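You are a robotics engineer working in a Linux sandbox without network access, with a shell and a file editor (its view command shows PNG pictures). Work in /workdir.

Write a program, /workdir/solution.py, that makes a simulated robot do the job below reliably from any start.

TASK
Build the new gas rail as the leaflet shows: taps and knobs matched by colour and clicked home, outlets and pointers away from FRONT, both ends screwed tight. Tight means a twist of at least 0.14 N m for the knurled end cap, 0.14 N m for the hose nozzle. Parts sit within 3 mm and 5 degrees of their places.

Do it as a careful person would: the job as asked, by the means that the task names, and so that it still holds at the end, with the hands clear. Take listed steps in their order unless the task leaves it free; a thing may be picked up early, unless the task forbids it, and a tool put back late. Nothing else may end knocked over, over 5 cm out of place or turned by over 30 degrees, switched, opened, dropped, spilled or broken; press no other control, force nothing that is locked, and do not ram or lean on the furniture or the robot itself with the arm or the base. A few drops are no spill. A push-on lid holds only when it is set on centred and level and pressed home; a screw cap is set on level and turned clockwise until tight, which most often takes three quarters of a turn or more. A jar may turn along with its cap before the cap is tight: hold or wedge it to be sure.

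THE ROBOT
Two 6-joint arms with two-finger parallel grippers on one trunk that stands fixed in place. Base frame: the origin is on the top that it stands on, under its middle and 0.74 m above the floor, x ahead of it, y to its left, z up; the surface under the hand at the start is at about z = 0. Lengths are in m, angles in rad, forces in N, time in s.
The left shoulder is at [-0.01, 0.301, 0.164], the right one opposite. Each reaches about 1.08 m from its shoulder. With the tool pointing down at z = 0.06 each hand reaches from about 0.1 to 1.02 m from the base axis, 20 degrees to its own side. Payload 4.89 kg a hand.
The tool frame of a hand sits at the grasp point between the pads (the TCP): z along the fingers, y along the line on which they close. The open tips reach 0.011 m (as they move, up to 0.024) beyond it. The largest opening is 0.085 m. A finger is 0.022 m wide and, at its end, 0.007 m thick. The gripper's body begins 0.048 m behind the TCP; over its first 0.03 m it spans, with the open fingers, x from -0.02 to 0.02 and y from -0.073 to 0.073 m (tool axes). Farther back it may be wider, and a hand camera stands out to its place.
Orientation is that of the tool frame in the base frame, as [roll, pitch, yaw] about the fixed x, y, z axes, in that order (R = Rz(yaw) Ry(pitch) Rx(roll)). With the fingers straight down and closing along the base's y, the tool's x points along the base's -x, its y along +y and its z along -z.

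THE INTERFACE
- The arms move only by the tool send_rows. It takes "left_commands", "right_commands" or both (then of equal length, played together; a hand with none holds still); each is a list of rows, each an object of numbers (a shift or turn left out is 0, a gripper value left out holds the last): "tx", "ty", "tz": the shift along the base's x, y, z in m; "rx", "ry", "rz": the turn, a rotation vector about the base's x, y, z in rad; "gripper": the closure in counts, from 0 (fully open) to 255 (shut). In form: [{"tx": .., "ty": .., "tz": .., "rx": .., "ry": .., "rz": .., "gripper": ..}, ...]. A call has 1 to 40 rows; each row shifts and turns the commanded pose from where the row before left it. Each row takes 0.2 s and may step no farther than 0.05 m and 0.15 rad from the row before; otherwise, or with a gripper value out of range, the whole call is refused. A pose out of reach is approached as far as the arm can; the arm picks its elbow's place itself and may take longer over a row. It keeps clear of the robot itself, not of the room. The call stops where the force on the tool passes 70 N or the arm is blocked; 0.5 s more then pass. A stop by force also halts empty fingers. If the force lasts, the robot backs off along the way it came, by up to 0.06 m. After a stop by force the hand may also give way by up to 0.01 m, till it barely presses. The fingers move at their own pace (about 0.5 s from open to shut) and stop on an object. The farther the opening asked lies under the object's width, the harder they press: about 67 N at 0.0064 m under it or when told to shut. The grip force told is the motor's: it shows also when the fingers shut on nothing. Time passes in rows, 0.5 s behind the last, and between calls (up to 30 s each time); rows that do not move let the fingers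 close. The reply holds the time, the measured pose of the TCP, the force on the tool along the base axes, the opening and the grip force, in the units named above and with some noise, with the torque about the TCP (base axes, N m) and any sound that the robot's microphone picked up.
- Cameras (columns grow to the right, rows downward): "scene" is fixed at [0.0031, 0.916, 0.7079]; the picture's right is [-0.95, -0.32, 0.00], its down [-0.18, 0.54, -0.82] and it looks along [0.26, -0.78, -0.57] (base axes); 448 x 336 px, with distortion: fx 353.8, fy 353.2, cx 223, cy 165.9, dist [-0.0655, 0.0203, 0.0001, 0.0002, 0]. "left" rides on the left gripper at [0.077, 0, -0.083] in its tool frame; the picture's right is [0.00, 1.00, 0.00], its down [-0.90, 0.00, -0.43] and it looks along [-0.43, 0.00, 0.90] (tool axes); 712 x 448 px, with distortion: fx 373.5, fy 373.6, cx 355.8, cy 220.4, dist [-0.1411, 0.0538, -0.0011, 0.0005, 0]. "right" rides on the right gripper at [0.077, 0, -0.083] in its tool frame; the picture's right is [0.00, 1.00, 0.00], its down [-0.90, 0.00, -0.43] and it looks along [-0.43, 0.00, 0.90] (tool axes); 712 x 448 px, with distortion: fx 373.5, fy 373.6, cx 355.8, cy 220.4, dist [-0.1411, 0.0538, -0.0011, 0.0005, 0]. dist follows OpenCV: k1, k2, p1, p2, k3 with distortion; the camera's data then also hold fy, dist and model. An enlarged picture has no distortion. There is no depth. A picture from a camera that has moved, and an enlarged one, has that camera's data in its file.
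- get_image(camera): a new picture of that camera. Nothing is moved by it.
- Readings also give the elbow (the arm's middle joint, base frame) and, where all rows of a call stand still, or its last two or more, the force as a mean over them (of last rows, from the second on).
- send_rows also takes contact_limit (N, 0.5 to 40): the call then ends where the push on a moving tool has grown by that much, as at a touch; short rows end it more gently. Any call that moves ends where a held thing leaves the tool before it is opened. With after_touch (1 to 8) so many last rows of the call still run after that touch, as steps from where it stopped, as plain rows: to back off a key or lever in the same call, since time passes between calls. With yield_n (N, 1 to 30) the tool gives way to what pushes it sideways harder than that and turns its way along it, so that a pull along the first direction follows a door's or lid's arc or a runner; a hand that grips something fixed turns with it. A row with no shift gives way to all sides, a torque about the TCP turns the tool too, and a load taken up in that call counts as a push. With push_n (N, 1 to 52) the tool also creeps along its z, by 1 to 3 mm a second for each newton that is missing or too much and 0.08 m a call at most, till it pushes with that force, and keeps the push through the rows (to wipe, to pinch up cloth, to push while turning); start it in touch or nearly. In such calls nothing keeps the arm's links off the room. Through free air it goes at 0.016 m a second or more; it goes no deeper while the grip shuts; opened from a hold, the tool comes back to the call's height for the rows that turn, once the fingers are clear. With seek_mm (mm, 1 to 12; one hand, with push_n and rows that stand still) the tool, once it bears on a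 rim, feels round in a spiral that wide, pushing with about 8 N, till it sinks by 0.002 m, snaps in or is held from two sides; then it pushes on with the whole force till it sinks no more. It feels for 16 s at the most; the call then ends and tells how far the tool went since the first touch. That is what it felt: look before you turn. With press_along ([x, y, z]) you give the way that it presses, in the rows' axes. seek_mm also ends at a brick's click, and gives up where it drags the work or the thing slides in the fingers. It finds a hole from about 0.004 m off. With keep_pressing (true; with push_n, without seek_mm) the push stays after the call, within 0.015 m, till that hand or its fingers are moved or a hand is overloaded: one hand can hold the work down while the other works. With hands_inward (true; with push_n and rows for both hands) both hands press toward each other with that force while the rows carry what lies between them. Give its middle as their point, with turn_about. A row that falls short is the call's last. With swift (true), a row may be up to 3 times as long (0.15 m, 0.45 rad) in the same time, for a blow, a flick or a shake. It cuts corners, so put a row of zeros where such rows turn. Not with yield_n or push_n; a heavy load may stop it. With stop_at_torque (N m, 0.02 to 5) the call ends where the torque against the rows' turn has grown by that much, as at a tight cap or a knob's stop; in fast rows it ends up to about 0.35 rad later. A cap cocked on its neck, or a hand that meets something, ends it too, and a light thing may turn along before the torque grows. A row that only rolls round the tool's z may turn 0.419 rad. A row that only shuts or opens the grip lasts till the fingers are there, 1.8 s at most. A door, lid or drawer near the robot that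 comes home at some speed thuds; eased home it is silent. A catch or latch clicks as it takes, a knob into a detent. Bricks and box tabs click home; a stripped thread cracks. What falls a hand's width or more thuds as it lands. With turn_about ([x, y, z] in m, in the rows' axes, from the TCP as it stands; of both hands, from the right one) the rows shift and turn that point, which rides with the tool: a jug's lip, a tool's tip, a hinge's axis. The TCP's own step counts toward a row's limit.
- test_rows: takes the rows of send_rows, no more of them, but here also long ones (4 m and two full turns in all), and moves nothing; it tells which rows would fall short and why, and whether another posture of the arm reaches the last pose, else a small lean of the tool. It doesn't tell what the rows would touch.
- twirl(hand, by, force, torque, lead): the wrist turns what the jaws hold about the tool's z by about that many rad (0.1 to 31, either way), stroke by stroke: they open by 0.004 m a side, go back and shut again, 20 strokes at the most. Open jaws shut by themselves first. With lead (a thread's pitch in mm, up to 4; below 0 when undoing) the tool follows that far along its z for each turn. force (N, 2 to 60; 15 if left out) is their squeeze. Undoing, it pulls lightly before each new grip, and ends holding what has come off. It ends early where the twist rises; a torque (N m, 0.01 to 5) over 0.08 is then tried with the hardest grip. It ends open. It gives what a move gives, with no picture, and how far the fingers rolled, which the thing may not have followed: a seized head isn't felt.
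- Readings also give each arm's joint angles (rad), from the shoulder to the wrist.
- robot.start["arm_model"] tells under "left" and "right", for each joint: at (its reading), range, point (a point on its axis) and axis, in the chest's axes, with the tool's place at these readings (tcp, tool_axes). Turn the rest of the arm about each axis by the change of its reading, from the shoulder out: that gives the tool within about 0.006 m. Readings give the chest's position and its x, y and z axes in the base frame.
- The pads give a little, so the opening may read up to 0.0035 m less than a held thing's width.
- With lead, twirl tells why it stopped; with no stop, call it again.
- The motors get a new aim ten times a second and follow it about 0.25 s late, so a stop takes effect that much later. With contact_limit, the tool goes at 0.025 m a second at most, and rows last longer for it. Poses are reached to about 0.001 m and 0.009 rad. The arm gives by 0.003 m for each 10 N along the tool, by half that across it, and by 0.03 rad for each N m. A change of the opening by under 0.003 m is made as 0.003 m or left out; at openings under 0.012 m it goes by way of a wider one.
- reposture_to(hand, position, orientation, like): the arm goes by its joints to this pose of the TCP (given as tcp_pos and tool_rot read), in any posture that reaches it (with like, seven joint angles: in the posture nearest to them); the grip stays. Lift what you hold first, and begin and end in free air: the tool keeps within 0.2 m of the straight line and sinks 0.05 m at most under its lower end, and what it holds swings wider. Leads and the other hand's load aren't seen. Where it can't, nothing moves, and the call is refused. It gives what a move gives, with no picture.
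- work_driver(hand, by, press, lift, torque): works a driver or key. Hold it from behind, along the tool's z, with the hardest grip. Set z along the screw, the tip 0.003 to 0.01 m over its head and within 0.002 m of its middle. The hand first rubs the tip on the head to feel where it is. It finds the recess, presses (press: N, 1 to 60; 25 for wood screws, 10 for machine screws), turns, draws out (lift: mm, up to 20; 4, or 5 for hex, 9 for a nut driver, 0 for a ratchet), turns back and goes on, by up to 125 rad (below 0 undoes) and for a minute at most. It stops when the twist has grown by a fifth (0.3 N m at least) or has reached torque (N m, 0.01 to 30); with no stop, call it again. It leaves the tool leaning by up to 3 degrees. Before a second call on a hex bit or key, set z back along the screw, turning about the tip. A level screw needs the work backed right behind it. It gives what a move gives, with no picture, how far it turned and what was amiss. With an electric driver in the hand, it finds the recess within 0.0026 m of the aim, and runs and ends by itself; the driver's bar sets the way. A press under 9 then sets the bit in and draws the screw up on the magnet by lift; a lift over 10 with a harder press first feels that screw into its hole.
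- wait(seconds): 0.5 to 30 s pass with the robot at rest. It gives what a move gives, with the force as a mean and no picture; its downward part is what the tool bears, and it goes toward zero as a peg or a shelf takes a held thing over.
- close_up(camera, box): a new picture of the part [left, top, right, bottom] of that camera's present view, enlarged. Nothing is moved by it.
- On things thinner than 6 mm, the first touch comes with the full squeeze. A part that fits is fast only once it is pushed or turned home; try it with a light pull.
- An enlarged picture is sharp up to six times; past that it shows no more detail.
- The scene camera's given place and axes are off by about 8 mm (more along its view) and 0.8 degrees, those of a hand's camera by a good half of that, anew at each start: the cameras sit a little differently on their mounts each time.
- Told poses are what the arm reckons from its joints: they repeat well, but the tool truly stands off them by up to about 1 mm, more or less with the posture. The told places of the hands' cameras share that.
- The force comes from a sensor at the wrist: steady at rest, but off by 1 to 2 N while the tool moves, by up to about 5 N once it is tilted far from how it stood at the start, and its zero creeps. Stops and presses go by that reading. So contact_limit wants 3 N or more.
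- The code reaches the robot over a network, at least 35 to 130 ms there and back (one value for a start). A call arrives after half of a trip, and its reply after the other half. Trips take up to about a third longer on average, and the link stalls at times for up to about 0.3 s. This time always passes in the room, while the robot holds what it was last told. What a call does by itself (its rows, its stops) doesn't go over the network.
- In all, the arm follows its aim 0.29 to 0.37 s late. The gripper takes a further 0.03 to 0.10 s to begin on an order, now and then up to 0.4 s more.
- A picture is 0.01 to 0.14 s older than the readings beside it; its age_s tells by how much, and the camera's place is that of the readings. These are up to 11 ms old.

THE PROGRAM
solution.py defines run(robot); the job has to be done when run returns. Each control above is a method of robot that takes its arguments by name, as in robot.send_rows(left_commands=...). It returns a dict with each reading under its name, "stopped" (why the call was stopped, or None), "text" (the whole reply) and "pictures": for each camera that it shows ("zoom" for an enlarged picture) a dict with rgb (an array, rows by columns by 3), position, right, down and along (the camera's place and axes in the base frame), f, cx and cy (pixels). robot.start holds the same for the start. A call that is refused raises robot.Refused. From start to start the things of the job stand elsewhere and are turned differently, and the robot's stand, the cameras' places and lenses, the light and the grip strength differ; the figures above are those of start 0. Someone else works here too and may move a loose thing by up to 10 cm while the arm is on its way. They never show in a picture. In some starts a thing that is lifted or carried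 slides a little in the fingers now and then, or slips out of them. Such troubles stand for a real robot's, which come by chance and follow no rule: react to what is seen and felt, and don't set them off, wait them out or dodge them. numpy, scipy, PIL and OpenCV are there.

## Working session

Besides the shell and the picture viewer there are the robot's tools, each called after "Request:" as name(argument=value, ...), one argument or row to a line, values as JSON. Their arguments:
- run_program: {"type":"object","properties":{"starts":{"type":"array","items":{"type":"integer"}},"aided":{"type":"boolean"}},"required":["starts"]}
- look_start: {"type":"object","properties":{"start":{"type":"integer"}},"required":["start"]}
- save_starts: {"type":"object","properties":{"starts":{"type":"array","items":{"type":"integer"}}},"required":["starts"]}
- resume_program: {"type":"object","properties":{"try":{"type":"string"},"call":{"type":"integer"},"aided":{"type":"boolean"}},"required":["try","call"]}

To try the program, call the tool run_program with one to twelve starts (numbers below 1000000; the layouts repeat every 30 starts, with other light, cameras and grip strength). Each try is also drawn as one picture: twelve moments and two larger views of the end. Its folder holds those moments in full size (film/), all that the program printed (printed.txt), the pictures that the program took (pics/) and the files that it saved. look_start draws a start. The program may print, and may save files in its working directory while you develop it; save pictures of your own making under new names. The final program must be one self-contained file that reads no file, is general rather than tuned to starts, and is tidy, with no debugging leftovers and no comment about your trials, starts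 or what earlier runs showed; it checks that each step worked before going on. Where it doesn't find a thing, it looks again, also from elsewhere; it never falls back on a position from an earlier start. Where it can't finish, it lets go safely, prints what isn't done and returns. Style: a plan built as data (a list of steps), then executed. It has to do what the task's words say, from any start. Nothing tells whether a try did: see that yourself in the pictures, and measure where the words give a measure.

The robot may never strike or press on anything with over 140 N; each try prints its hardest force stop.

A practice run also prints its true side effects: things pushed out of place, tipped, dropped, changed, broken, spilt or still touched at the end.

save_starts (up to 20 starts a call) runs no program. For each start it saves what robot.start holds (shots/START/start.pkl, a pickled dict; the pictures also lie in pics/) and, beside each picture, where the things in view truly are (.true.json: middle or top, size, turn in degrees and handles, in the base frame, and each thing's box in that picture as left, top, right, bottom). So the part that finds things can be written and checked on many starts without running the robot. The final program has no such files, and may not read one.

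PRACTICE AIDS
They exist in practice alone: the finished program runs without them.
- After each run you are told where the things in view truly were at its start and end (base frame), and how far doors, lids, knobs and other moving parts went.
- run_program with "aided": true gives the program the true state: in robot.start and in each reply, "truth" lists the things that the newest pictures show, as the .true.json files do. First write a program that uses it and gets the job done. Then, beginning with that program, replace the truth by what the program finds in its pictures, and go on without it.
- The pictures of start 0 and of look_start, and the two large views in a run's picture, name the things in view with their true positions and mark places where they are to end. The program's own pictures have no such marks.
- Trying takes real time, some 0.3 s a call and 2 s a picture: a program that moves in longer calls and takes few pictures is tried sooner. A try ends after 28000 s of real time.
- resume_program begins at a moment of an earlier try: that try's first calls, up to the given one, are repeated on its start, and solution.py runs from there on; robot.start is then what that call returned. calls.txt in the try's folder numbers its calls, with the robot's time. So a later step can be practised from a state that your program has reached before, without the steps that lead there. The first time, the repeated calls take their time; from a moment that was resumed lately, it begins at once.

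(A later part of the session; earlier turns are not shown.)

```bash
cd /workdir && cat src/p2*.py
```

```text
DOWN = np.diag([-1.0, 1, -1])    # the tool's axes when it points straight down
COLOURS = ('blue', 'green', 'white')
SOCKET_Y = dict(blue=75, green=0, white=-75)
STUD_Y = dict(nozzle=-140, cap=140)


def rail_shape():
    """The manifold on its plate; x points away from FRONT, z = 0 is the table."""
    solids = [block((-40, -165, 12), (40, 165, 24), 1.5), block((-12, -155, 46), (12, 155, 70), 2)]
    lines = []
    for size, y in enumerate(SOCKET_Y.values()):
        solids.append(lathe((12, 70), (12, 83), (11, 84), y=y))
        lines += [ring(6 + size, 84, y), ring(12, 72, y), ring(12, 81, y)]
    for y in STUD_Y.values():
        solids += [lathe((11, 70), (11, 74), y=y), lathe((6, 74), (6, 88.5), (5, 90), y=y)]
        lines += [ring(11, 74, y), ring(5, 90, y)]
    return Shape(solids, lines, [('blue', dots(rectangle(-34, 34, -110, 110, 24))),
                                 ('red', dots(rectangle(-34, -22, -153, -126, 24)))], pitch=2)


def cap_shape():
    return Shape([lathe((11.8, 0), (13, 1.4), (13, 20.6), (11.8, 22))],
                 [ring(11.8, 22), ring(13, 20.6), ring(13, 16.7), ring(13, 1.4), ring(5.8, 0)],
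                 [('steel', dots(ring(8, 22), ring(3, 22), ring(13, 7), ring(13, 13), ring(8.8, 0))),
                  ('plain', dots(ring(5.5, 22), ring(2, 22))),
                  ('hollow', dots(ring(4.5, 0))), ('plain', dots(ring(8.8, 0))),
                  ('ribbed', dots(*(ring(13, z) for z in (4, 7, 10, 13))))])


def nozzle_shape():
    barb = [lathe((5.4, z), (4.2, z + 7)) for z in (21, 28, 35, 42)]
    return Shape([lathe((12.2, 0), (13.2, 1.2), (13.2, 20), (12.2, 21))] + barb,
                 [ring(13.7, 8), ring(13.7, 13), ring(5.8, 0), ring(12.4, 21), ring(4.2, 49), ring(2.9, 49)],
                 [('brass', dots(ring(13.3, 4), ring(9, 21))), ('red', dots(ring(13.7, 10.5))),
                  ('brass', dots(*(ring(4.9, z) for z in (25, 32, 39, 46))))])


def switch_shape():
    return Shape([lathe((13.8, 0), (14.6, .8), (14.6, 10.2), (13.8, 11))],
                 [ring(4.5, 11), ring(4.5, 0), ring(14.7, 5.5), ring(14, 11), ring(14, 0)],
                 [('red', dots(ring(10, 11), ring(10, 0), ring(14.7, 2.5), ring(14.7, 8.5)))])


def tap_shape(colour):
    size = COLOURS.index(colour)
    a = 12 + size / 2
    outlet = [solid @ align(X, Z) + 9.5 * MM * Z
              for solid in (lathe((6, a), (6, a + 6)), lathe((4.5, a + 6), (4.5, a + 16)))]
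    band = [rectangle(-a - .4, a + .4, -a - .4, a + .4, z) for z in (14, 15, 16, 17, 18)]
    return Shape([block((-a, -a, 0), (a, a, 24), 1.5), lathe((4, 24), (4, 48), (3.3, 49)),
                  lathe((5 + size, -12), (5 + size, 0))] + outlet,
                 [ring(3.3, 49), band[0], band[4]],
                 [('brass', dots(rectangle(-a, a, -a, a, 7), rectangle(-8, 8, -8, 8, 24), ring(4, 36))),
                  ('brass', dots(*(ring(4.5, a + z) for z in (8, 11, 14))) @ align(X, Z) + 9.5 * MM * Z),
                  (colour, dots(*band[1:4]))])


def knob_shape(colour):
    r = 16 + 2.5 * COLOURS.index(colour)
    return Shape([lathe((r, 0), (r, 11.5), (r - 3.5, 16)), block((2.5 - r, -5.5, 14), (r - 2.5, 5.5, 27), 2)],
                 [rectangle(0, r - 4, -2.6, 2.6, 27), ring(r, 11.5)],
                 [('black', dots(ring(r - 5, 16), ring(r - 2, 14), ring(r - 5, 0), rectangle(5 - r, -2, -1, 1, 27))),
                  (colour, dots(rectangle(2, r - 6, -.8, .8, 27)))])


RAIL = rail_shape()
MANIFOLD = Shape(RAIL.solids[1:])
BOARD = Shape([block((-155, -400, 0), (155, 400, 12)), block((-120, 225, 12), (100, 275, 28))], pitch=4)

# Room round the board that is kept clear of: the table, the leaflets behind, and the things at either end.
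SURROUNDINGS = [block((-900, -900, -10), (900, 900, 0)),
                np.vstack([rectangle(173, 500, -700, 700, 0), rectangle(320, 500, -700, 700, 270)]),
                block((-160, -900, 0), (300, -403, 85)), block((-160, -900, 0), (300, -430, 125)),
                block((-100, 475, 0), (300, 900, 50)), block((-200, 600, 0), (300, 900, 150))]


def hand_shape(opening):
    """The fingers, in the tool's frame, as far as they hide things from the hand's camera."""
    half, tip = opening / MM / 2, finger_reach(opening) / MM
    pad = block((-11.5, half, tip - 1), (11.5, half + 8, tip)), block((-12, half, tip - 39), (12, half + 16, tip - 36))
    link = block((-20, half + 2, tip - 40), (20, half + 24, tip - 36)), block((-20, 10, -65), (20, 73, -50))
    return Shape([np.vstack(piece) * [1, side, 1] for piece in (pad, link) for side in (1, -1)])


def hand_balls(opening):
    """Balls that cover the hand, its camera and the wrist: x, y, z and radius in the tool's frame."""
    half, tip = opening / MM / 2, finger_reach(opening) / MM
    finger = [(x, half + y, tip - z, 0) for x in (-11, 0, 11) for y, z in ((0, 0), (7.5, 0), (4, 9), (11, 18), (14, 34))]
    finger += [(x, half + 8, tip - 45, 6) for x in (-14, 0, 14)] + [(x, half + 25, tip - 51, 8) for x in (-6, 6)]
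    finger += [(0, 43 + half / 2, -52, 14), (0, 56, -78, 14), (0, 15, -93, 31)]
    body = [(0, 0, -z, radius) for z, radius in ((125, 42), (165, 42), (205, 45), (242, 60))]
    camera = [(85, 0, -98, 22), (58, 0, -115, 18), (-38, 0, -100, 24)]
    return np.vstack([finger, np.multiply(finger, [1, -1, 1, 1]), body, camera]) * MM


def finger_reach(opening):
    """How far the finger tips reach beyond the TCP."""
    return np.interp(opening, [0.035, 0.05, 0.07, 0.085], [0.024, 0.021, 0.0165, 0.011])


# ---------------------------------------------------------------- the parts

@dataclass(eq=False)
class Handle:
    """A place where the pads can bear on a part."""
    closing: str       # 'faces': along the part's y; 'ends': along its z; 'round': from any side
    width: float       # between the pads
    patch: np.ndarray  # where they should bear, midway between them; the finger tips stay above its lower edge
    cost: float = 0


def handle(closing, width, low, high, half=0, cost=0):
    spots = product(np.linspace(-half, half, 5 if half else 1), [0], np.linspace(low, high, 9))
    return Handle(closing, width * MM, np.array(list(spots)) * MM, cost)


def leaning(*degrees):
    return [np.cos(a * DEG) * Z + np.sin(a * DEG) * X for a in degrees]


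def dome(*rows):
    """Directions in rings round z; each ring is given by its angle from z and its count."""
    return np.vstack([ring(np.sin(a * DEG), np.cos(a * DEG), count=count)[:-1] / MM for a, count in rows])


@dataclass(eq=False)
class Kind:
    """A sort of part. Its frame has z up and x along its outlet or pointer, as it sits on the rail."""
    name: str
    family: str
    shape: Shape
    rests: list      # its own directions that commonly point up while it lies loose, the likeliest first
    handles: list    # the first one is for fastening it
    entry: float     # the height at which it meets its seat
    home: float      # the height at which it is fast

    def __post_init__(self):
        self.round = self.family in ('nozzle', 'cap', 'switch')
        self.width = self.handles[0].width
        self.body = self.shape.points[self.shape.points[:, 2] >= 0]    # without the stem, which stands in a hole
        low, high = self.shape.points[:, 2].min() / MM, self.shape.points[:, 2].max() / MM
        self.handles.append(Handle('ends', (high - low) * MM, ring(2, (low + high) / 2, count=8), 0.5))

    @property
    def tumbles(self):
        """Its own directions that may point up after a fall."""
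        if self.round:
            return leaning(*range(0, 181, 15))
        return dome((20, 6), (45, 8), (70, 12), (90, 16), (110, 12), (133, 8), (158, 6), (180, 1))

    @property
    def steady(self):
        """A tilt from which it surely drops back onto its foot."""
        return 0.75 * np.arctan2(2 * self.body[self.body[:, 2] == 0, 0].max(), self.body[:, 2].max())

    @property
    def proud(self):
        """How far above its home it rests before it is fastened."""
        return dict(nozzle=5, cap=5, switch=0.5, tap=1, knob=1.5)[self.family] * MM


NOZZLE = Kind('hose nozzle', 'nozzle', nozzle_shape(), leaning(90, 107, 0),
              [handle('round', 27, 1, 20), handle('round', 10.5, 24, 47, cost=0.8)], 0.090, 0.074)
CAP = Kind('end cap', 'cap', cap_shape(), leaning(0, 90, 180), [handle('round', 26, 1, 21)], 0.090, 0.074)
SWITCH = Kind('ignition switch', 'switch', switch_shape(), leaning(0, 20, 35, 50, 90),
              [handle('round', 30, 0, 11)], 0.133, 0.108)
TAPS = {colour: Kind(f'{colour} tap', 'tap', tap_shape(colour), [Z],
                     [handle('faces', 24.5 + size, 2, 22, 9), handle('round', 8, 26, 47, cost=1)], 0.096, 0.084)
        for size, colour in enumerate(COLOURS)}
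KNOBS = {colour: Kind(f'{colour} knob', 'knob', knob_shape(colour), [Z],
                      [handle('faces', 11, 17.5, 26, 9), handle('round', 32 + 5 * size, 0, 11, cost=1)], 0.133, 0.1215)
         for size, colour in enumerate(COLOURS)}
KINDS = [NOZZLE, CAP, SWITCH, *TAPS.values(), *KNOBS.values()]


@dataclass(eq=False)
class Thing:
    """A part that has been seen."""
    kind: Kind
    pose: np.ndarray
    score: float = 1.0

    @property
    def middle(self):
        return apply(self.pose, self.kind.shape.middle)

    @property
    def upright(self):
        return angle(self.pose[:3, 2], Z) < 30 * DEG


@dataclass(eq=False)
class Seat:
    """A place on the rail, and the kind of part that belongs there."""
    kind: Kind
    y: float

    def pose(self, rail):
        return rail @ frame([0, self.y * MM, self.kind.home])

    @property
    def spins(self):
        return spins(24 if self.kind.round else 1)

    @property
    def top_grips(self):
        """The poses, in the seat's frame, in which a hand holds the part from straight above."""
        height = self.kind.handles[0].patch[:, 2].min() + finger_reach(self.kind.width) + 0.0025
        return spins(24 if self.kind.round else 2) @ frame(height * Z, DOWN)
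```

```bash
cd /workdir && cat src/p3*.py
```

```text
# ---------------------------------------------------------------- vision

WOOD = np.array([0.22, 0.35])    # log(R/G), log(G/B) of the work board in neutral light
SEEN, LIKELY, SURE = 0.2, 0.28, 0.45    # scores from which a part counts as such
HUE_WEIGHTS = np.float32([[.45, .45, .45], [1.2, -1.2, 0], [.7, .7, -1.4]])    # hue counts more than shade

TESTS = dict(
    red=lambda a, b, l, e: ramp(a, .45, .75) * ramp(b, .75, .5),
    brass=lambda a, b, l, e: ramp(b, .42, .62) * ramp(a, .65, .45),
    blue=lambda a, b, l, e: ramp(b, .1, -.15),
    green=lambda a, b, l, e: ramp(a, .25, .1) * ramp(b - a, .35, .55),
    white=lambda a, b, l, e: ramp(b, .5, .3) * ramp(b, -.25, -.1) * ramp(a, -.2, -.08) * ramp(l, -.7, -.4),
    steel=lambda a, b, l, e: ramp(a + b, .5, .35) * ramp(a + b, -.12, -.02) * ramp(l, -.9, -.6),
    black=lambda a, b, l, e: ramp(l, -.3, -.6) * ramp(abs(a) + abs(b), .55, .35),
    plain=lambda a, b, l, e: ramp(e, .008, .004),
    hollow=lambda a, b, l, e: np.maximum(ramp(e, .005, .01), ramp(l, -.7, -1)))


def lens_matrix(picture):
    return np.array([[picture['f'], 0, picture['cx']], [0, picture.get('fy', picture['f']), picture['cy']], [0, 0, 1]])


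def sample(image, pixels, how=cv2.INTER_NEAREST):
    """The image's values at a pixel, or at a list or table of pixels."""
    if not np.size(pixels):
        return np.zeros(pixels.shape[:-1] + image.shape[2:])
    values = cv2.remap(image, np.array(pixels, np.float32, ndmin=3), None, how, borderMode=cv2.BORDER_REPLICATE)
    return values.reshape(pixels.shape[:-1] + image.shape[2:])


class Camera:
    """What has been learnt about a hand's camera: the error of its mount and its colour cast."""

    def __init__(self):
        self.mount = frame()
        self.tint = np.array([0, 0, 4.65])


class View:
    """A picture, freed of its lens's distortion, and the place from which it was taken."""

    def __init__(self, picture, camera):
        axes = np.c_[picture['right'], picture['down'], picture['along']]
        self.camera, self.told = camera, frame(picture['position'], Rotation.from_matrix(axes).as_matrix())
        self.rgb, self.lens = picture['rgb'], lens_matrix(picture)
        self.free = np.pad(np.ones(np.subtract(self.rgb.shape[:2], 6), np.uint8), 3)    # where nothing is in the way
        if np.any(picture.get('dist', 0)):
            self.lens = self.lens @ np.diag([0.92, 0.92, 1])
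            maps = cv2.initUndistortRectifyMap(lens_matrix(picture), np.array(picture['dist']), None, self.lens,
                                               self.free.shape[::-1], cv2.CV_32FC1)
            self.rgb = cv2.remap(self.rgb, *maps, cv2.INTER_CUBIC, borderMode=cv2.BORDER_REPLICATE)
            self.free &= cv2.remap(self.free, *maps, cv2.INTER_NEAREST)
        self.roots = cv2.GaussianBlur(np.sqrt(np.float32(self.rgb) / 255), (0, 0), 0.8)
        self.smooth = cv2.transform(self.roots, HUE_WEIGHTS)
        self.maps = {}

    @property
    def pose(self):
        return self.told @ self.camera.mount

    def pixels(self, points):
        seen = apply(inv(self.pose), points) @ self.lens.T
        return seen[..., :2] / seen[..., 2:].clip(0.01)

    def ground(self, pixels, z):
        """Where the rays through these pixels come to the height z."""
        rays, eye = np.insert(pixels, 2, 1, -1) @ (self.pose[:3, :3] @ inv(self.lens)).T, self.pose[:3, 3]
        return eye + rays * ((z - eye[2]) / rays[..., 2:].clip(None, -1e-3))

    def scale(self, points):
        """Pixels per mm at these points."""
        return self.lens[0, 0] * MM / apply(inv(self.pose), points)[..., 2].clip(0.01)

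    def share_shown(self, shape, pose):
        return sample(self.free, self.outline(shape, pose)[1]).mean()

    def silhouette(self, things):
        mask = np.zeros_like(self.free)
        for shape, pose in things:
            for solid in shape.solids:
                cv2.fillConvexPoly(mask, cv2.convexHull(np.int32(self.pixels(apply(pose, solid)))), 1)
        return mask

    def hide(self, things):
        """Notes that these things, each a shape and its pose, stand in the way."""
        self.free &= 1 - self.silhouette(things)
        return self

    def shows(self, points):
        return sample(self.free, self.pixels(points)) > 0

    @cached_property
    def tones(self):
        red, green, blue = cv2.split(np.log(255 * self.roots ** 2 + 4))
        tones = red - green, green - blue, (red + green + blue) / 3
        grey = cv2.GaussianBlur(sum(cv2.split(self.roots)) / 3, (0, 0), 1)
        busy = cv2.GaussianBlur(cv2.magnitude(cv2.Sobel(grey, -1, 1, 0), cv2.Sobel(grey, -1, 0, 1)) / 8, (0, 0), 2)
        return [tone - np.float32(tint) for tone, tint in zip(tones, self.camera.tint)] + [busy]

    def colour(self, name, reach=0):
        """How well each pixel, or the best one within reach of it, passes a test."""
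        if (name, reach) not in self.maps:
            self.maps[name, reach] = cv2.dilate(TESTS[name](*self.tones), np.ones((2 * reach + 1,) * 2))
        return self.maps[name, reach]

    def grain(self, blur, spread=0):
        """The direction of the edges at each pixel, as the cosine and sine of twice its angle."""
        key = max(0.5, 2 ** (round(2 * np.log2(blur + 0.1)) / 2)), max(0.7, round(spread))
        if key not in self.maps:
            image = cv2.GaussianBlur(self.smooth, (0, 0), key[0])
            gx, gy = (cv2.Sobel(image, -1, *order, scale=(key[0] + 1) / 8) for order in ((1, 0), (0, 1)))
            xx, xy, yy = (cv2.GaussianBlur(sum(cv2.split(a * b)), (0, 0), key[1]) for a, b in ((gx, gx), (gx, gy), (gy, gy)))
            self.maps[key] = np.dstack([xx - yy, 2 * xy]) / (xx + yy + 0.015 ** 2)[..., None]
        return self.maps[key]

    def normals(self, points, directions):
        return unit(self.pixels(points + 0.1 * MM * directions) - self.pixels(points))[:, ::-1] * [-1, 1]

    def outline(self, shape, pose):
        """The edge points that face the camera, in the shape's own frame; their pixels, and the normals there."""
        points, directions = shape.outline(apply(inv(pose), self.pose[:3, 3]))
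        placed = apply(pose, points)
        return points, self.pixels(placed), self.normals(placed, directions @ pose[:3, :3].T)

    def edges(self, pixels, normals, reach):
        """How far along each normal the nearest strong edge lies, and how sure that is."""
        shares = np.linspace(-1, 1, 25)
        at = np.float32(pixels[:, None] + (shares * reach[:, None])[..., None] * normals[:, None])
        across, along = np.float32(normals[:, None]), np.float32(normals[:, None, ::-1] * [-1, 1])
        slope = norm(sum(sign / 4.2 * sample(self.smooth, at + 0.7 * sign * across + side * along, cv2.INTER_LINEAR)
                         for sign, side in product((-1, 1), (-2, 0, 2))), axis=2)
        before, here, after = slope[:, :-2], slope[:, 1:-1], slope[:, 2:]
        merit = (here >= before) * (here > after) * np.sqrt(here) * np.exp(-1.5 * shares[1:-1] ** 2)
        best = np.arange(len(pixels)), merit.argmax(1)
        a, b, c = before[best], here[best], after[best]
        offset = reach * (shares[1 + best[1]] + ((a - c) / (2 * (a - 2 * b + c) - 1e-9)).clip(-.5, .5) / 12)
        return offset, (merit[best] > 0) * ramp(b, 0.006, 0.025) * sample(self.free, pixels)


def agreement(view, shape, pose, blur, shifts=np.zeros((1, 2)), every=1):
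    """How well edges and surfaces bear out the shape at this pose (0 to 1), for each shift of the picture."""
    def mean(values, pixels, doubt):
        pixels = np.float32(pixels) + np.float32(shifts)[:, None]
        free = sample(view.free, pixels)
        return (values(pixels) * free).sum(1) / (free.sum(1) + doubt), free.any(1)

    def lined_up(grain, normals):
        wanted = np.float32(np.c_[normals[:, 0] ** 2 - normals[:, 1] ** 2, 2 * normals.prod(1)])
        return lambda pixels: np.einsum('spc,pc->sp', sample(grain, pixels), wanted).clip(-0.3)

    _, pixels, normals = (part[::every] for part in view.outline(shape, pose))
    scale = view.scale(apply(pose, shape.middle))
    result = mean(lined_up(view.grain(blur * scale), normals), pixels, 0.04 / shape.pitch / every)[0].clip(0)
    for name, points in shape.surfaces(apply(inv(pose), view.pose[:3, 3]), pose[2, :3]):
        points = apply(pose, points[::every])
        if name == 'ribbed':
            values = lined_up(view.grain(0, scale), view.normals(points, pose[:3, 2]))
        else:
            values = partial(sample, view.colour(name, int(blur * scale)))
        share, seen = mean(values, view.pixels(points), 1e-6)
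        result *= np.where(seen, 0.3 + 0.7 * ramp(share, 0.1, 0.6), 1)
    return result


def score(view, shape, pose):
    return agreement(view, shape, pose, 0.2)[0]


def slide(view, shape, pose, reach, step):
    """Slides the shape across the picture, by up to reach mm, to where it agrees best."""
    middle = apply(pose, shape.middle)
    steps = np.arange(-reach, reach + 0.1, step) * view.scale(middle)
    shifts = np.array(list(product(steps, steps)))
    merit = agreement(view, shape, pose, 0.45 * step, shifts, every=2)
    return merit.max(), shifted(pose, view.ground(view.pixels(middle) + shifts[merit.argmax()], middle[2]) - middle)


def nudged(pose, pivot, change, axes=np.eye(3)):
    """The pose shifted (mm) along and turned (degrees) about the axes, round the pivot."""
    return frame(pivot + axes @ change[:3] * MM, turn(axes @ change[3:] * DEG)) @ shifted(pose, -pivot)


def refine(view, shape, guess, slack, reaches=(2, 1.5, 1, 0.7, 0.5), axes=np.eye(3), start=None):
    """Draws the outline onto the picture's edges; slack is how far the guess may be off (mm, degrees)."""
    pivot, stiffness = apply(guess, shape.middle), 1 / np.square(slack)
    pose = guess if start is None else start
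    change = np.r_[(apply(pose, shape.middle) - pivot) @ axes / MM, turn_between(guess, pose) @ axes / DEG]
    for reach in reaches:
        points, pixels, normals = view.outline(shape, pose)
        placed = apply(pose, points)
        scale = view.scale(placed)
        offset, weight = view.edges(pixels, normals, np.maximum(reach * scale, 2))
        motions = np.r_[axes.T[:, None] * MM + 0 * placed, np.cross(axes.T[:, None] * DEG, placed - apply(pose, shape.middle))]
        slopes = ((view.pixels(placed + 0.01 * motions) - pixels) * normals).sum(2) / 0.01 / scale
        weight = weight / (1 + (offset / scale / (0.3 * reach)) ** 2) * 0.6 * shape.pitch / MM
        change = change + np.linalg.solve(np.diag(stiffness) + slopes * weight @ slopes.T,
                                          slopes * weight @ (offset / scale) - change * stiffness)
        pose = nudged(guess, pivot, change, axes)
    return pose


def polish(view, shape, guesses, slack, axes=np.eye(3), rounds=8):
    """Refines each guess, then shakes the best one out of false fits; returns its score and pose."""
    def attempt(guess, start):
        pose = refine(view, shape, guess, slack, axes=axes, start=start)
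        return score(view, shape, pose), pose, guess

    chance = np.random.default_rng(0)
    best = max((attempt(guess, guess) for guess in guesses), key=itemgetter(0))
    for _ in range(rounds):
        shake = chance.normal(size=6) * np.minimum(slack, [1.2, 1.2, 1.2, 4, 4, 4])
        best = max(best, attempt(best[2], nudged(best[1], apply(best[1], shape.middle), shake, axes)), key=itemgetter(0))
    return best[:2]


def blobs(view):
    """Small things that stand out from their surroundings: (pixel, shares of some colours), strongest first."""
    scale = view.scale(view.ground(view.lens[:2, 2], 0.02))
    ground = cv2.medianBlur(np.uint8(255 * view.roots), int(35 * scale) * 2 + 1) / np.float32(255)
    contrast = norm(view.smooth - ground @ HUE_WEIGHTS.T, axis=2).clip(0, 0.15)
    soft = cv2.GaussianBlur(contrast, (0, 0), 10 * scale)
    xx, xy, yy = (cv2.Sobel(soft, -1, *order) / 4 for order in ((2, 0), (1, 1), (0, 2)))
    merit = -((xx + yy) / 2 + np.hypot((xx - yy) / 2, xy)) * (10 * scale) ** 2
    peaks = np.argwhere((merit == cv2.dilate(merit, np.ones((int(24 * scale),) * 2))) & (merit > 0.012))[:, ::-1]
    shares = {name: cv2.GaussianBlur(view.colour(name), (0, 0), 8 * scale) for name in ('red', 'black', 'brass', 'blue')}
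    return [(peak, {name: sample(share, peak) for name, share in shares.items()})
            for peak in sorted(peaks, key=lambda peak: -sample(merit, peak))]


def suspects(shares):
    """The kinds of part that a blob with these shares of colour may be."""
    likely = dict(switch=shares['red'] > .25, knob=shares['black'] > .25, tap=shares['brass'] > .03,
                  nozzle=shares['brass'] > .03, cap=shares['red'] < .25 and shares['brass'] < .15 and shares['blue'] < .5)
    return [kind for kind in KINDS if likely[kind.family]]


def standing_free(view, thing):
    """The share of bare ground round a thing."""
    margin = np.ones((2 * int(3 * view.scale(thing.middle)) + 1,) * 2)
    mask = cv2.dilate(view.silhouette([(thing.kind.shape, thing.pose)]), margin)
    surface = thing.kind.shape.spots[0][0]
    bare = view.free * view.colour('plain') * (1 - view.colour(surface) * (surface != 'steel'))
    return bare[cv2.dilate(mask, None) > mask].mean() if mask.any() else 0


def supported(thing, terrain):
    """Whether a thing would stay as it lies."""
    points = apply(thing.pose, thing.kind.body)
    feet = points[points[:, 2] < terrain(points) + 2.5 * MM]
    if len(feet) == 0 or points[:, 2].min() < terrain(thing.middle + ring(2, 0)).min() - MM:
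        return False
    return cv2.pointPolygonTest(cv2.convexHull(np.float32(feet[:, :2] / MM)), tuple(thing.middle[:2] / MM), True) > -1


def recognise(view, kinds, point, terrain, wanted):
    """The part of one of these kinds that best explains the picture near a point; the wanted kind may lie any way."""
    levels, slack = np.unique(terrain(point + ring(22, 0))), [5, 5, 0.5, 4, 4, 10]

    def resting(kind, rotation, place, level):
        height = level - ((kind.body - kind.shape.middle) @ rotation[2]).min()
        return frame(view.ground(view.pixels(place), height) - rotation @ kind.shape.middle, rotation)

    def settled(kind, pose, level):
        rotation = align(pose[:3, 2], Z) @ pose[:3, :3] if angle(pose[:3, 2], Z) < 9 * DEG else pose[:3, :3]
        return resting(kind, rotation, apply(pose, kind.shape.middle), level)

    def sketch(kind, up):
        rotations = spins(1 if kind.round and abs(up[2]) > 0.99 else 24)[:, :3, :3] @ align(up, Z)
        slid = [slide(view, kind.shape, resting(kind, rotation, point, levels.mean()), 18, 2) for rotation in rotations]
        slid.sort(key=itemgetter(0), reverse=True)
        return slid[0][0], kind, up, [pose for _, pose in slid[:4]]

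    def fits(kind, up, guesses):
        rough = polish(view, kind.shape, guesses, slack, rounds=3)[1]
        for level in levels:
            pose = polish(view, kind.shape, [settled(kind, rough, level)], slack, rounds=2)[1]
            thing = Thing(kind, settled(kind, pose, level))
            likely = (1 if up is kind.rests[0] else 0.85) * (1 if supported(thing, terrain) else 0.6)
            shown = ramp(view.share_shown(kind.shape, thing.pose), 0.3, 0.8)
            thing.score = score(view, kind.shape, thing.pose) * standing_free(view, thing) * likely * shown
            yield thing

    things = []
    for ways in ([(kind, up) for kind in kinds for up in kind.rests],
                 [(kind, up) for kind in kinds if kind is wanted for up in kind.tumbles]):
        sketches = sorted((sketch(*way) for way in ways), key=itemgetter(0))
        things += [thing for merit, *way in sketches[-4:] if merit > max(0.1, 0.6 * sketches[-1][0]) for thing in fits(*way)]
        if any(thing.score > SURE for thing in things):
            break
    return max(things, key=lambda thing: thing.score, default=None)


def fit_rail(view, shape, guess, slack, reaches):
    """The score and the pose of the rail's shape, which stands flat on the board."""
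    pose = refine(view, shape, shifted(guess, -guess[2, 3] * Z), [slack, slack, 0.1, 0.02, 0.02, slack / 3], reaches)
    return score(view, shape, pose), pose


def search_rail(view):
    """The score and the pose of the rail, wherever it stands in the picture."""
    guesses = [slide(view, RAIL, guess, 20, 2.5)[1] for guess in rail_guesses(view)]
    fits = [fit_rail(view, RAIL, guess, 5, (4, 3, 2, 1.5, 1, 0.7, 0.5)) for guess in guesses
            if view.shows(apply(guess, RAIL.solids[0])).mean() > 0.7]
    return max(fits, key=itemgetter(0), default=(0, None))


def rail_guesses(view):
    """Poses of the rail, either way round, for each blue patch of about its plate's size."""
    blue = cv2.morphologyEx(np.uint8(view.colour('blue') > 0.5), cv2.MORPH_CLOSE, np.ones((41, 41)))
    for border in cv2.findContours(blue, cv2.RETR_EXTERNAL, cv2.CHAIN_APPROX_SIMPLE)[0]:
        corners = cv2.boxPoints(cv2.minAreaRect(np.float32(view.ground(border[:, 0], 0.024)[:, :2] / MM))) * MM
        across, along = sorted(np.diff(corners[:3], axis=0), key=norm)
        if 0.05 < norm(across) < 0.12 and 0.27 < norm(along) < 0.38:
            yield from frame([*corners.mean(0), 0], turn(np.arctan2(-along[0], along[1]) * Z)) @ spins(2)


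def balance_colours(view, board):
    """Learns the camera's colour cast from the bare wood."""
    points = apply(board, np.array(list(product(range(-140, 141, 10), range(-390, 391, 10), [12]))) * MM)
    pixels = view.pixels(points[view.shows(points)])
    view.camera.tint = view.camera.tint + [np.median(sample(tone, pixels)) for tone in view.tones[:3]] - np.r_[WOOD, 0]


def calibrate(views, rail):
    """Sets the camera's mount so that all views show the rail at one place; returns that and the misfit (mm)."""
    def placed(x):
        return nudged(shifted(rail, -rail[2, 3] * Z), rail[:3, 3], np.r_[x[6:8], 0, 0, 0, x[8]])

    def misfit(x):
        views[0].camera.mount = frame(x[:3] * MM, turn(x[3:6] * DEG))
        return np.concatenate([((view.pixels(apply(placed(x), points)) - pixels) * normals).sum(1)
                               for view, points, pixels, normals in sightings] + [x[:6] / np.repeat([5, 0.6], 3)])

    best = np.zeros(9)
    for reach, reaches in ((20, (5, 4, 3, 2, 2, 1.5, 1, 1)), (4, (2, 1.5, 1, 1)), (1, (1, 0.7, 0.5))):
        sightings = []
        for view in views:
            pose = slide(view, RAIL, placed(best), reach, reach / 8)[1]
            pose = refine(view, RAIL, pose, np.array([10, 10, 8, 1, 1, 2]) * reach / 20, reaches)
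            points, pixels, normals = view.outline(RAIL, pose)
            weights = sample(view.free, pixels) / view.scale(apply(pose, points))
            sightings.append((view, points, pixels, normals * weights[:, None]))
        best = least_squares(misfit, best).x
        spread = np.sqrt(np.mean(misfit(best) ** 2))
    return placed(best), spread
```

```bash
cd /workdir && cat src/p4*.py src/p5*.py
```

```text
# ---------------------------------------------------------------- arms

OPEN = 0.0852
RELEASE_GAP = 0.012
GIVE = np.array([0.15, 0.15, 0.3]) * MM    # how far the arm gives for each newton
STILL = np.zeros((1, 6))


class Setback(Exception):
    """Something did not go as planned; the step may be tried again."""


def step_between(before, after):
    return np.r_[after[:3, 3] - before[:3, 3], turn_between(before, after)]


def divided(step, longest=0.045, widest=0.14):
    count = int(max(norm(step[:3]) / longest, norm(step[3:]) / widest)) + 1
    return np.tile(step / count, (count, 1))


class Arm:
    """One arm with its gripper and camera."""

    def __init__(self, robot, side):
        self.robot, self.side, self.reading = robot, side, robot.start
        model = robot.start['arm_model'][side]
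        chest = frame(robot.start['chest position'], np.transpose(robot.start['chest axes']))
        axes, pivots, self.zero, self.limits = (np.array(model[key])[norm(model['axis'], axis=1) > 0.5]
                                                for key in ('axis', 'point', 'at', 'range'))
        self.axes, self.pivots = unit(axes @ chest[:3, :3].T), apply(chest, pivots)
        self.tool = chest @ frame(model['tcp'], Rotation.from_matrix(np.transpose(model['tool_axes'])).as_matrix())
        self.base = self.pivots[0] * [1, 1, 0]
        self.camera = Camera()
        self.eye = inv(self.pose) @ View(robot.start['pictures'][side], self.camera).told
        self.load = None    # the held thing, in the tool's frame
        self.span = 0       # its width between the pads
        self.clicked = False

    def read(self, name):
        return np.array(self.reading[f'{self.side}_{name}'], float)

    @property
    def pose(self):
        return frame(self.read('tcp_pos'), Rotation.from_euler('xyz', self.read('tool_rot')).as_matrix())

    @property
    def opening(self):
        return float(self.read('gripper_width'))

    @property
    def gripping(self):
        return self.read('finger_force') > 5

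    @property
    def force(self):
        return self.read('ft_force')

    @property
    def roll(self):
        return self.read('joint angles')[-1]

    def links(self, joints):
        """For a stack of joint angles, how each link has moved from the model's posture."""
        moves = [np.eye(4)]
        for pivot, axis, change in zip(self.pivots, self.axes, (joints - self.zero).T):
            rotation = turn(np.outer(change, axis))
            moves.append(moves[-1] @ frame(pivot - rotation @ pivot, rotation))
        return np.stack(moves[1:], 1)

    def joint_places(self, links):
        return np.einsum('njab,jb->nja', links[..., :3, :3], self.pivots) + links[..., :3, 3]

    def solve(self, poses):
        """Joint angles for a stack of tool poses, and how far each posture keeps from the joints' ends."""
        def bearing(pose):
            wrist = pose[..., :3, 3] - 0.24 * pose[..., :3, 2] - self.base
            return np.arctan2(wrist[..., 1], wrist[..., 0])

        joints = np.tile(self.zero, (len(poses), 1))
        joints[:, 0] += (bearing(poses) - bearing(self.tool)) * self.axes[0, 2]
        for _ in range(14):
            links = self.links(joints)
            tools = links[:, -1] @ self.tool
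            axes = np.einsum('njab,jb->nja', links[..., :3, :3], self.axes)
            error = np.c_[poses[:, :3, 3] - tools[:, :3, 3], 0.3 * (poses[:, :3, 2] - tools[:, :3, 2])]
            slopes = np.dstack([np.cross(axes, tools[:, None, :3, 3] - self.joint_places(links)),
                                0.3 * np.cross(axes, tools[:, None, :3, 2])])[:, :5]
            change = np.linalg.solve(slopes @ slopes.swapaxes(1, 2) + 1e-4 * np.eye(5), slopes @ error[..., None])[..., 0]
            joints[:, :5] += change / np.maximum(1, abs(change).max(1, keepdims=True) / 0.4)
        now, wanted = tools[:, :3, 0], poses[:, :3, 0]
        roll = joints[:, 5] + np.arctan2((np.cross(now, wanted) * axes[:, 5]).sum(1), (now * wanted).sum(1))
        joints[:, 5] = (roll + np.pi) % (2 * np.pi) - np.pi
        leeway = np.c_[joints - self.limits[:, 0], self.limits[:, 1] - joints, joints[:, 2] - 0.2, np.sin(joints[:, 4]) - 0.1]
        return joints, np.where(norm(error, axis=1) < 2 * MM, leeway.min(1), -1)

    def balls(self, joints, opening, load=None):
        """Centres and radii of balls round the hand, what it holds, the wrist and the forearm."""
        links, hand = self.links(joints), hand_balls(opening)
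        if load:
            hand = np.vstack([hand, np.pad(apply(load.pose, load.kind.shape.points[::7]), ((0, 0), (0, 1)))])
        elbow, forearm, wrist = self.joint_places(links).swapaxes(0, 1)[2:5]
        arm = np.stack([wrist, forearm, 0.7 * forearm + 0.3 * elbow], 1)
        return np.hstack([apply(links[:, -1] @ self.tool, hand[:, :3]), arm]), np.r_[hand[:, 3], 0.065, 0.065, 0.055]

    def rows(self, steps):
        return {f'{self.side}_commands': [dict(zip(('tx', 'ty', 'tz', 'rx', 'ry', 'rz'), map(float, step))) for step in steps]}

    def allows(self, poses):
        """Whether the robot finds the way through these poses clear of itself."""
        steps = [step_between(*pair) for pair in zip([self.pose, *poses], poses)]
        return 'short' not in self.robot.test_rows(**self.rows(steps))['text']

    def send(self, steps, opening=None, **limits):
        """Runs the steps; returns why they were stopped, if they were."""
        for first in range(0, len(steps), 40):
            rows = self.rows(steps[first:first + 40])
            if opening is not None and not self.load:
                rows[f'{self.side}_commands'][0]['gripper'] = round(255 * (1 - float(np.clip(opening / OPEN, 0, 1))))
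            self.reading = self.robot.send_rows(**rows, **limits)
            self.clicked |= 'snap' in str(self.reading.get('heard'))
            if self.load and self.opening < self.span - 0.005:
                name, self.load = self.load.kind.name, None
                raise Setback(f'the {name} slipped out of the fingers')
            if self.reading['stopped']:
                return self.reading['stopped']
        return None

    def follow(self, *legs, opening=None):
        """Moves through free air along legs of poses, with a pause after each leg."""
        steps, here = [], self.pose
        for leg in legs:
            for pose in leg:
                steps.append(divided(step_between(here, pose)))
                here = pose
            steps.append(STILL)
        stop = self.send(np.vstack(steps), opening)
        if stop or norm(step_between(self.pose, here) / np.repeat([0.005, 0.04], 3)) > 1:
            raise Setback(f'the {self.side} hand did not get to its place ({stop})')

    def move(self, pose, opening=None):
        self.follow([pose], opening=opening)

    def home_in(self, pose):
        """Goes to a pose, and makes up for the joints' sticking."""
        for _ in range(3):
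            self.move(pose)
            if norm(self.pose[:2, 3] - pose[:2, 3]) < 0.4 * MM:
                return

    def rise(self, by):
        self.move(shifted(self.pose, by * Z))

    def lower(self, by, pace=0.002):
        """Goes down until it touches something; returns how far it went."""
        start = self.pose[2, 3]
        self.send(divided(np.r_[-by * Z, 0, 0, 0], pace), contact_limit=6)
        return start - self.pose[2, 3]

    def give_way(self, idle, push=0):
        """Moves so that the tool bears no side force and presses down with about so many newtons."""
        self.send([np.r_[(self.force - idle - push * Z) * GIVE, 0, 0, 0]])

    def grip(self, opening):
        self.send(STILL, opening)

    def let_go(self):
        self.load = None
        self.grip(self.opening + RELEASE_GAP)

    def nearest(self, poses):
        """The one of these tool poses that takes the least turning."""
        return min(poses, key=lambda pose: norm(turn_between(self.pose, pose)))

    def overhead(self, position, heading=0):
        """The tool's pose that makes its camera look straight down from a position."""
        rotation = turn(heading * DEG * Z) @ DOWN @ align(self.eye[:3, 2], Z)
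        return frame(position - rotation @ self.eye[:3, 3], rotation)

    def picture(self, point=None, half=0.04):
        """A view by the hand's camera, enlarged round a point if one is given."""
        if point is None:
            return View(self.robot.get_image(camera=self.side)['pictures'][self.side], self.camera)
        plain, seen = self.robot.start['pictures'][self.side], apply(inv(self.pose @ self.eye @ self.camera.mount), point)
        pixel = cv2.projectPoints(seen[None], np.zeros(3), np.zeros(3), lens_matrix(plain), np.array(plain['dist']))[0].ravel()
        whole = np.array(plain['rgb'].shape[1::-1])
        size = whole * np.clip(2 * half * plain['f'] / seen[2] / whole[1], 1 / 6, 1)
        corner = np.clip(pixel - size / 2, 0, whole - size)
        box = [int(edge) for edge in np.r_[corner, corner + size]]
        return View(self.robot.close_up(camera=self.side, box=box)['pictures']['zoom'], self.camera)


# ---------------------------------------------------------------- grips

LOOK_FROM = 0.09    # the height above a grip from which the hand looks at it
STEEPEST = 66 * DEG    # the most that the hand leans
FAN = dome((90, 24), (60, 12), (30, 8), (0, 1))


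class Obstacles:
    """Convex solids, each taken to reach down to the table: what clears them can also be lifted straight off."""

    def __init__(self, solids, heading):
        self.fan = np.float32(FAN @ heading.T)
        self.extents = np.float32([(solid @ self.fan.T).max(0) for solid in solids])

    def room(self, centres, radii, margin):
        """For each set of balls: below 0 if it comes within the margin, 1 if it has ample room at its sides."""
        ample = np.float32(0.0003 + 0.008 * norm(FAN[:, :2], axis=1))
        reach = np.float32(centres) @ self.fan.T - np.float32(radii + margin)[:, None]
        result, nearest = np.ones(len(centres)), reach.min(0)
        for extent in self.extents:
            near = ((nearest - extent) / ample).max(1) < 1
            if near.any():
                result = np.minimum(result, ((reach[:, near] - extent) / ample).max(2).min(1))
        return result


@dataclass(eq=False)
class Grip:
    """A way to take a thing."""
    arm: Arm
    tool: np.ndarray
    load: Thing    # the thing in the tool's frame
    width: float
    opening: float
    cost: float
    stopover: np.ndarray = None    # poses at which the thing is to be set down, if it can't go straight to its seat


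def slant(hold):
    """The angle between a held part's axis and the fingers."""
    return np.arccos(np.clip(-hold[..., 2, 2], -1, 1))


def closings(thing, handle):
    """The directions, about level, along which the fingers can close on a handle."""
    axis = thing.pose[:3, 2]
    if handle.closing != 'round':
        directions = [axis if handle.closing == 'ends' else thing.pose[:3, 1]]
    elif abs(axis[2]) > 0.98:
        directions = (thing.pose @ spins(24)[:12])[:, :3, 1]
    else:
        directions = [unit(np.cross(Z, axis))]
    return [side * direction for direction in directions for side in (1, -1) if abs(direction[2]) < 0.6]


def holds(thing, handle):
    """Ways to close the fingers on a handle: their costs, the tool's poses and the thing's poses in the tool."""
    poses, directions, tip = [thing.pose], closings(thing, handle), finger_reach(handle.width)
    if not directions:
        return []
    if thing.kind is SWITCH:
        poses.append(thing.pose @ frame(2 * SWITCH.shape.middle, turn(np.pi * Y)))
    poses, closing, lean, offset, depth = map(np.array, zip(*product(
        poses, directions, range(-60, 61, 10), (-8, -4, 0, 4, 8), np.arange(1, 18, 1.5))))
    down = unit(np.cross(np.cross(Z, closing), closing))
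    rotation = turn(closing * (lean * DEG)[:, None]) @ np.dstack([np.cross(closing, down), closing, down])
    tools = frame(apply(poses, handle.patch).mean(1), rotation)
    tools = tools @ frame(np.outer(offset * MM, X) + np.outer(depth * MM - tip, Z))
    held = inv(tools) @ poses
    x, _, z = np.moveaxis(apply(held, handle.patch), -1, 0)
    covered = (ramp(abs(x), 0.0115, 0.009) * ramp(z, tip, tip - MM)).mean(1)
    pad = np.array(list(product((-0.011, 0.011), [0], (tip, tip - 0.03))))
    above = apply(inv(held), pad)[..., 2].min(1) > handle.patch[:, 2].min() - 0.2 * MM
    outermost = handle.closing == 'ends' or handle.width > np.ptp(thing.kind.body[:, 1]) - 0.002
    camera_low = 0.2 * (lean < -15) + 0.8 * (held[:, 0, 2] < -0.25)
    cost = 2.5 * (1 - covered) + (offset / 12) ** 2 + (lean / 70) ** 2 + (slant(held) / (55 * DEG)) ** 2 + camera_low
    good = (covered > 0.4) & (above | (outermost & (slant(held) > STEEPEST)))
    return [(cost[i] + handle.cost, tools[i], held[i], handle.width) for i in np.flatnonzero(good)]


def strain(arm, tools, opening, obstacles):
    """The cost of each of these tool poses for the arm; infinite where it can't go there from above."""
    (joints, leeway), (_, leeway_above) = arm.solve(tools), arm.solve(shifted(tools, LOOK_FROM * Z))
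    leeway = np.minimum(leeway, leeway_above)
    room = obstacles.room(*arm.balls(joints, opening), 2.5 * MM)
    crowding = ramp(norm(tools[:, :2, 3] - arm.base[:2] * [1, -1], axis=1), 0.25, 0.1)    # near the other arm's foot
    cost = 1 - room + 0.5 * ramp(leeway, 0.5, 0.1) + 0.04 * abs(joints[:, 5] - arm.roll) + 2 * crowding
    return np.where((room > 0) & (leeway > 0.1), cost, np.inf)


def handy(goals, load):
    """The tool's poses that bring a load to these goals with the fingers neither too flat nor one under the other."""
    tools = goals @ inv(load.pose)
    return tools[(tools[:, 2, 2] < -np.cos(STEEPEST)) & (abs(tools[:, 2, 1]) < 0.15)]


def grips(arms, thing, obstacles, preferred):
    """Grips that clear the obstacles, roughly best first, one for each arm, handle and direction."""
    ways = sorted((way for handle in thing.kind.handles for way in holds(thing, handle)), key=itemgetter(0))
    given = set()
    for first in range(0, len(ways), 300):
        batch, found = ways[first:first + 300], []
        for width, arm, (gap, risk) in product({way[3] for way in batch}, arms, ((0.016, 0), (0.008, 0.4))):
            costs, tools, held, _ = map(np.array, zip(*(way for way in batch if way[3] == width)))
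            costs += strain(arm, tools, width + gap, obstacles) + risk + 0.5 * (arm is not preferred)
            found += [Grip(arm, tools[i], Thing(thing.kind, held[i]), width, width + gap, costs[i])
                      for i in np.flatnonzero(costs < np.inf)]
        for grip in sorted(found, key=lambda grip: grip.cost):
            direction = grip.arm.side, grip.width, *grip.tool[:3, :3].round(2).flat, *grip.load.pose[:3, 2].round(2)
            if direction not in given:
                given.add(direction)
                yield grip
```

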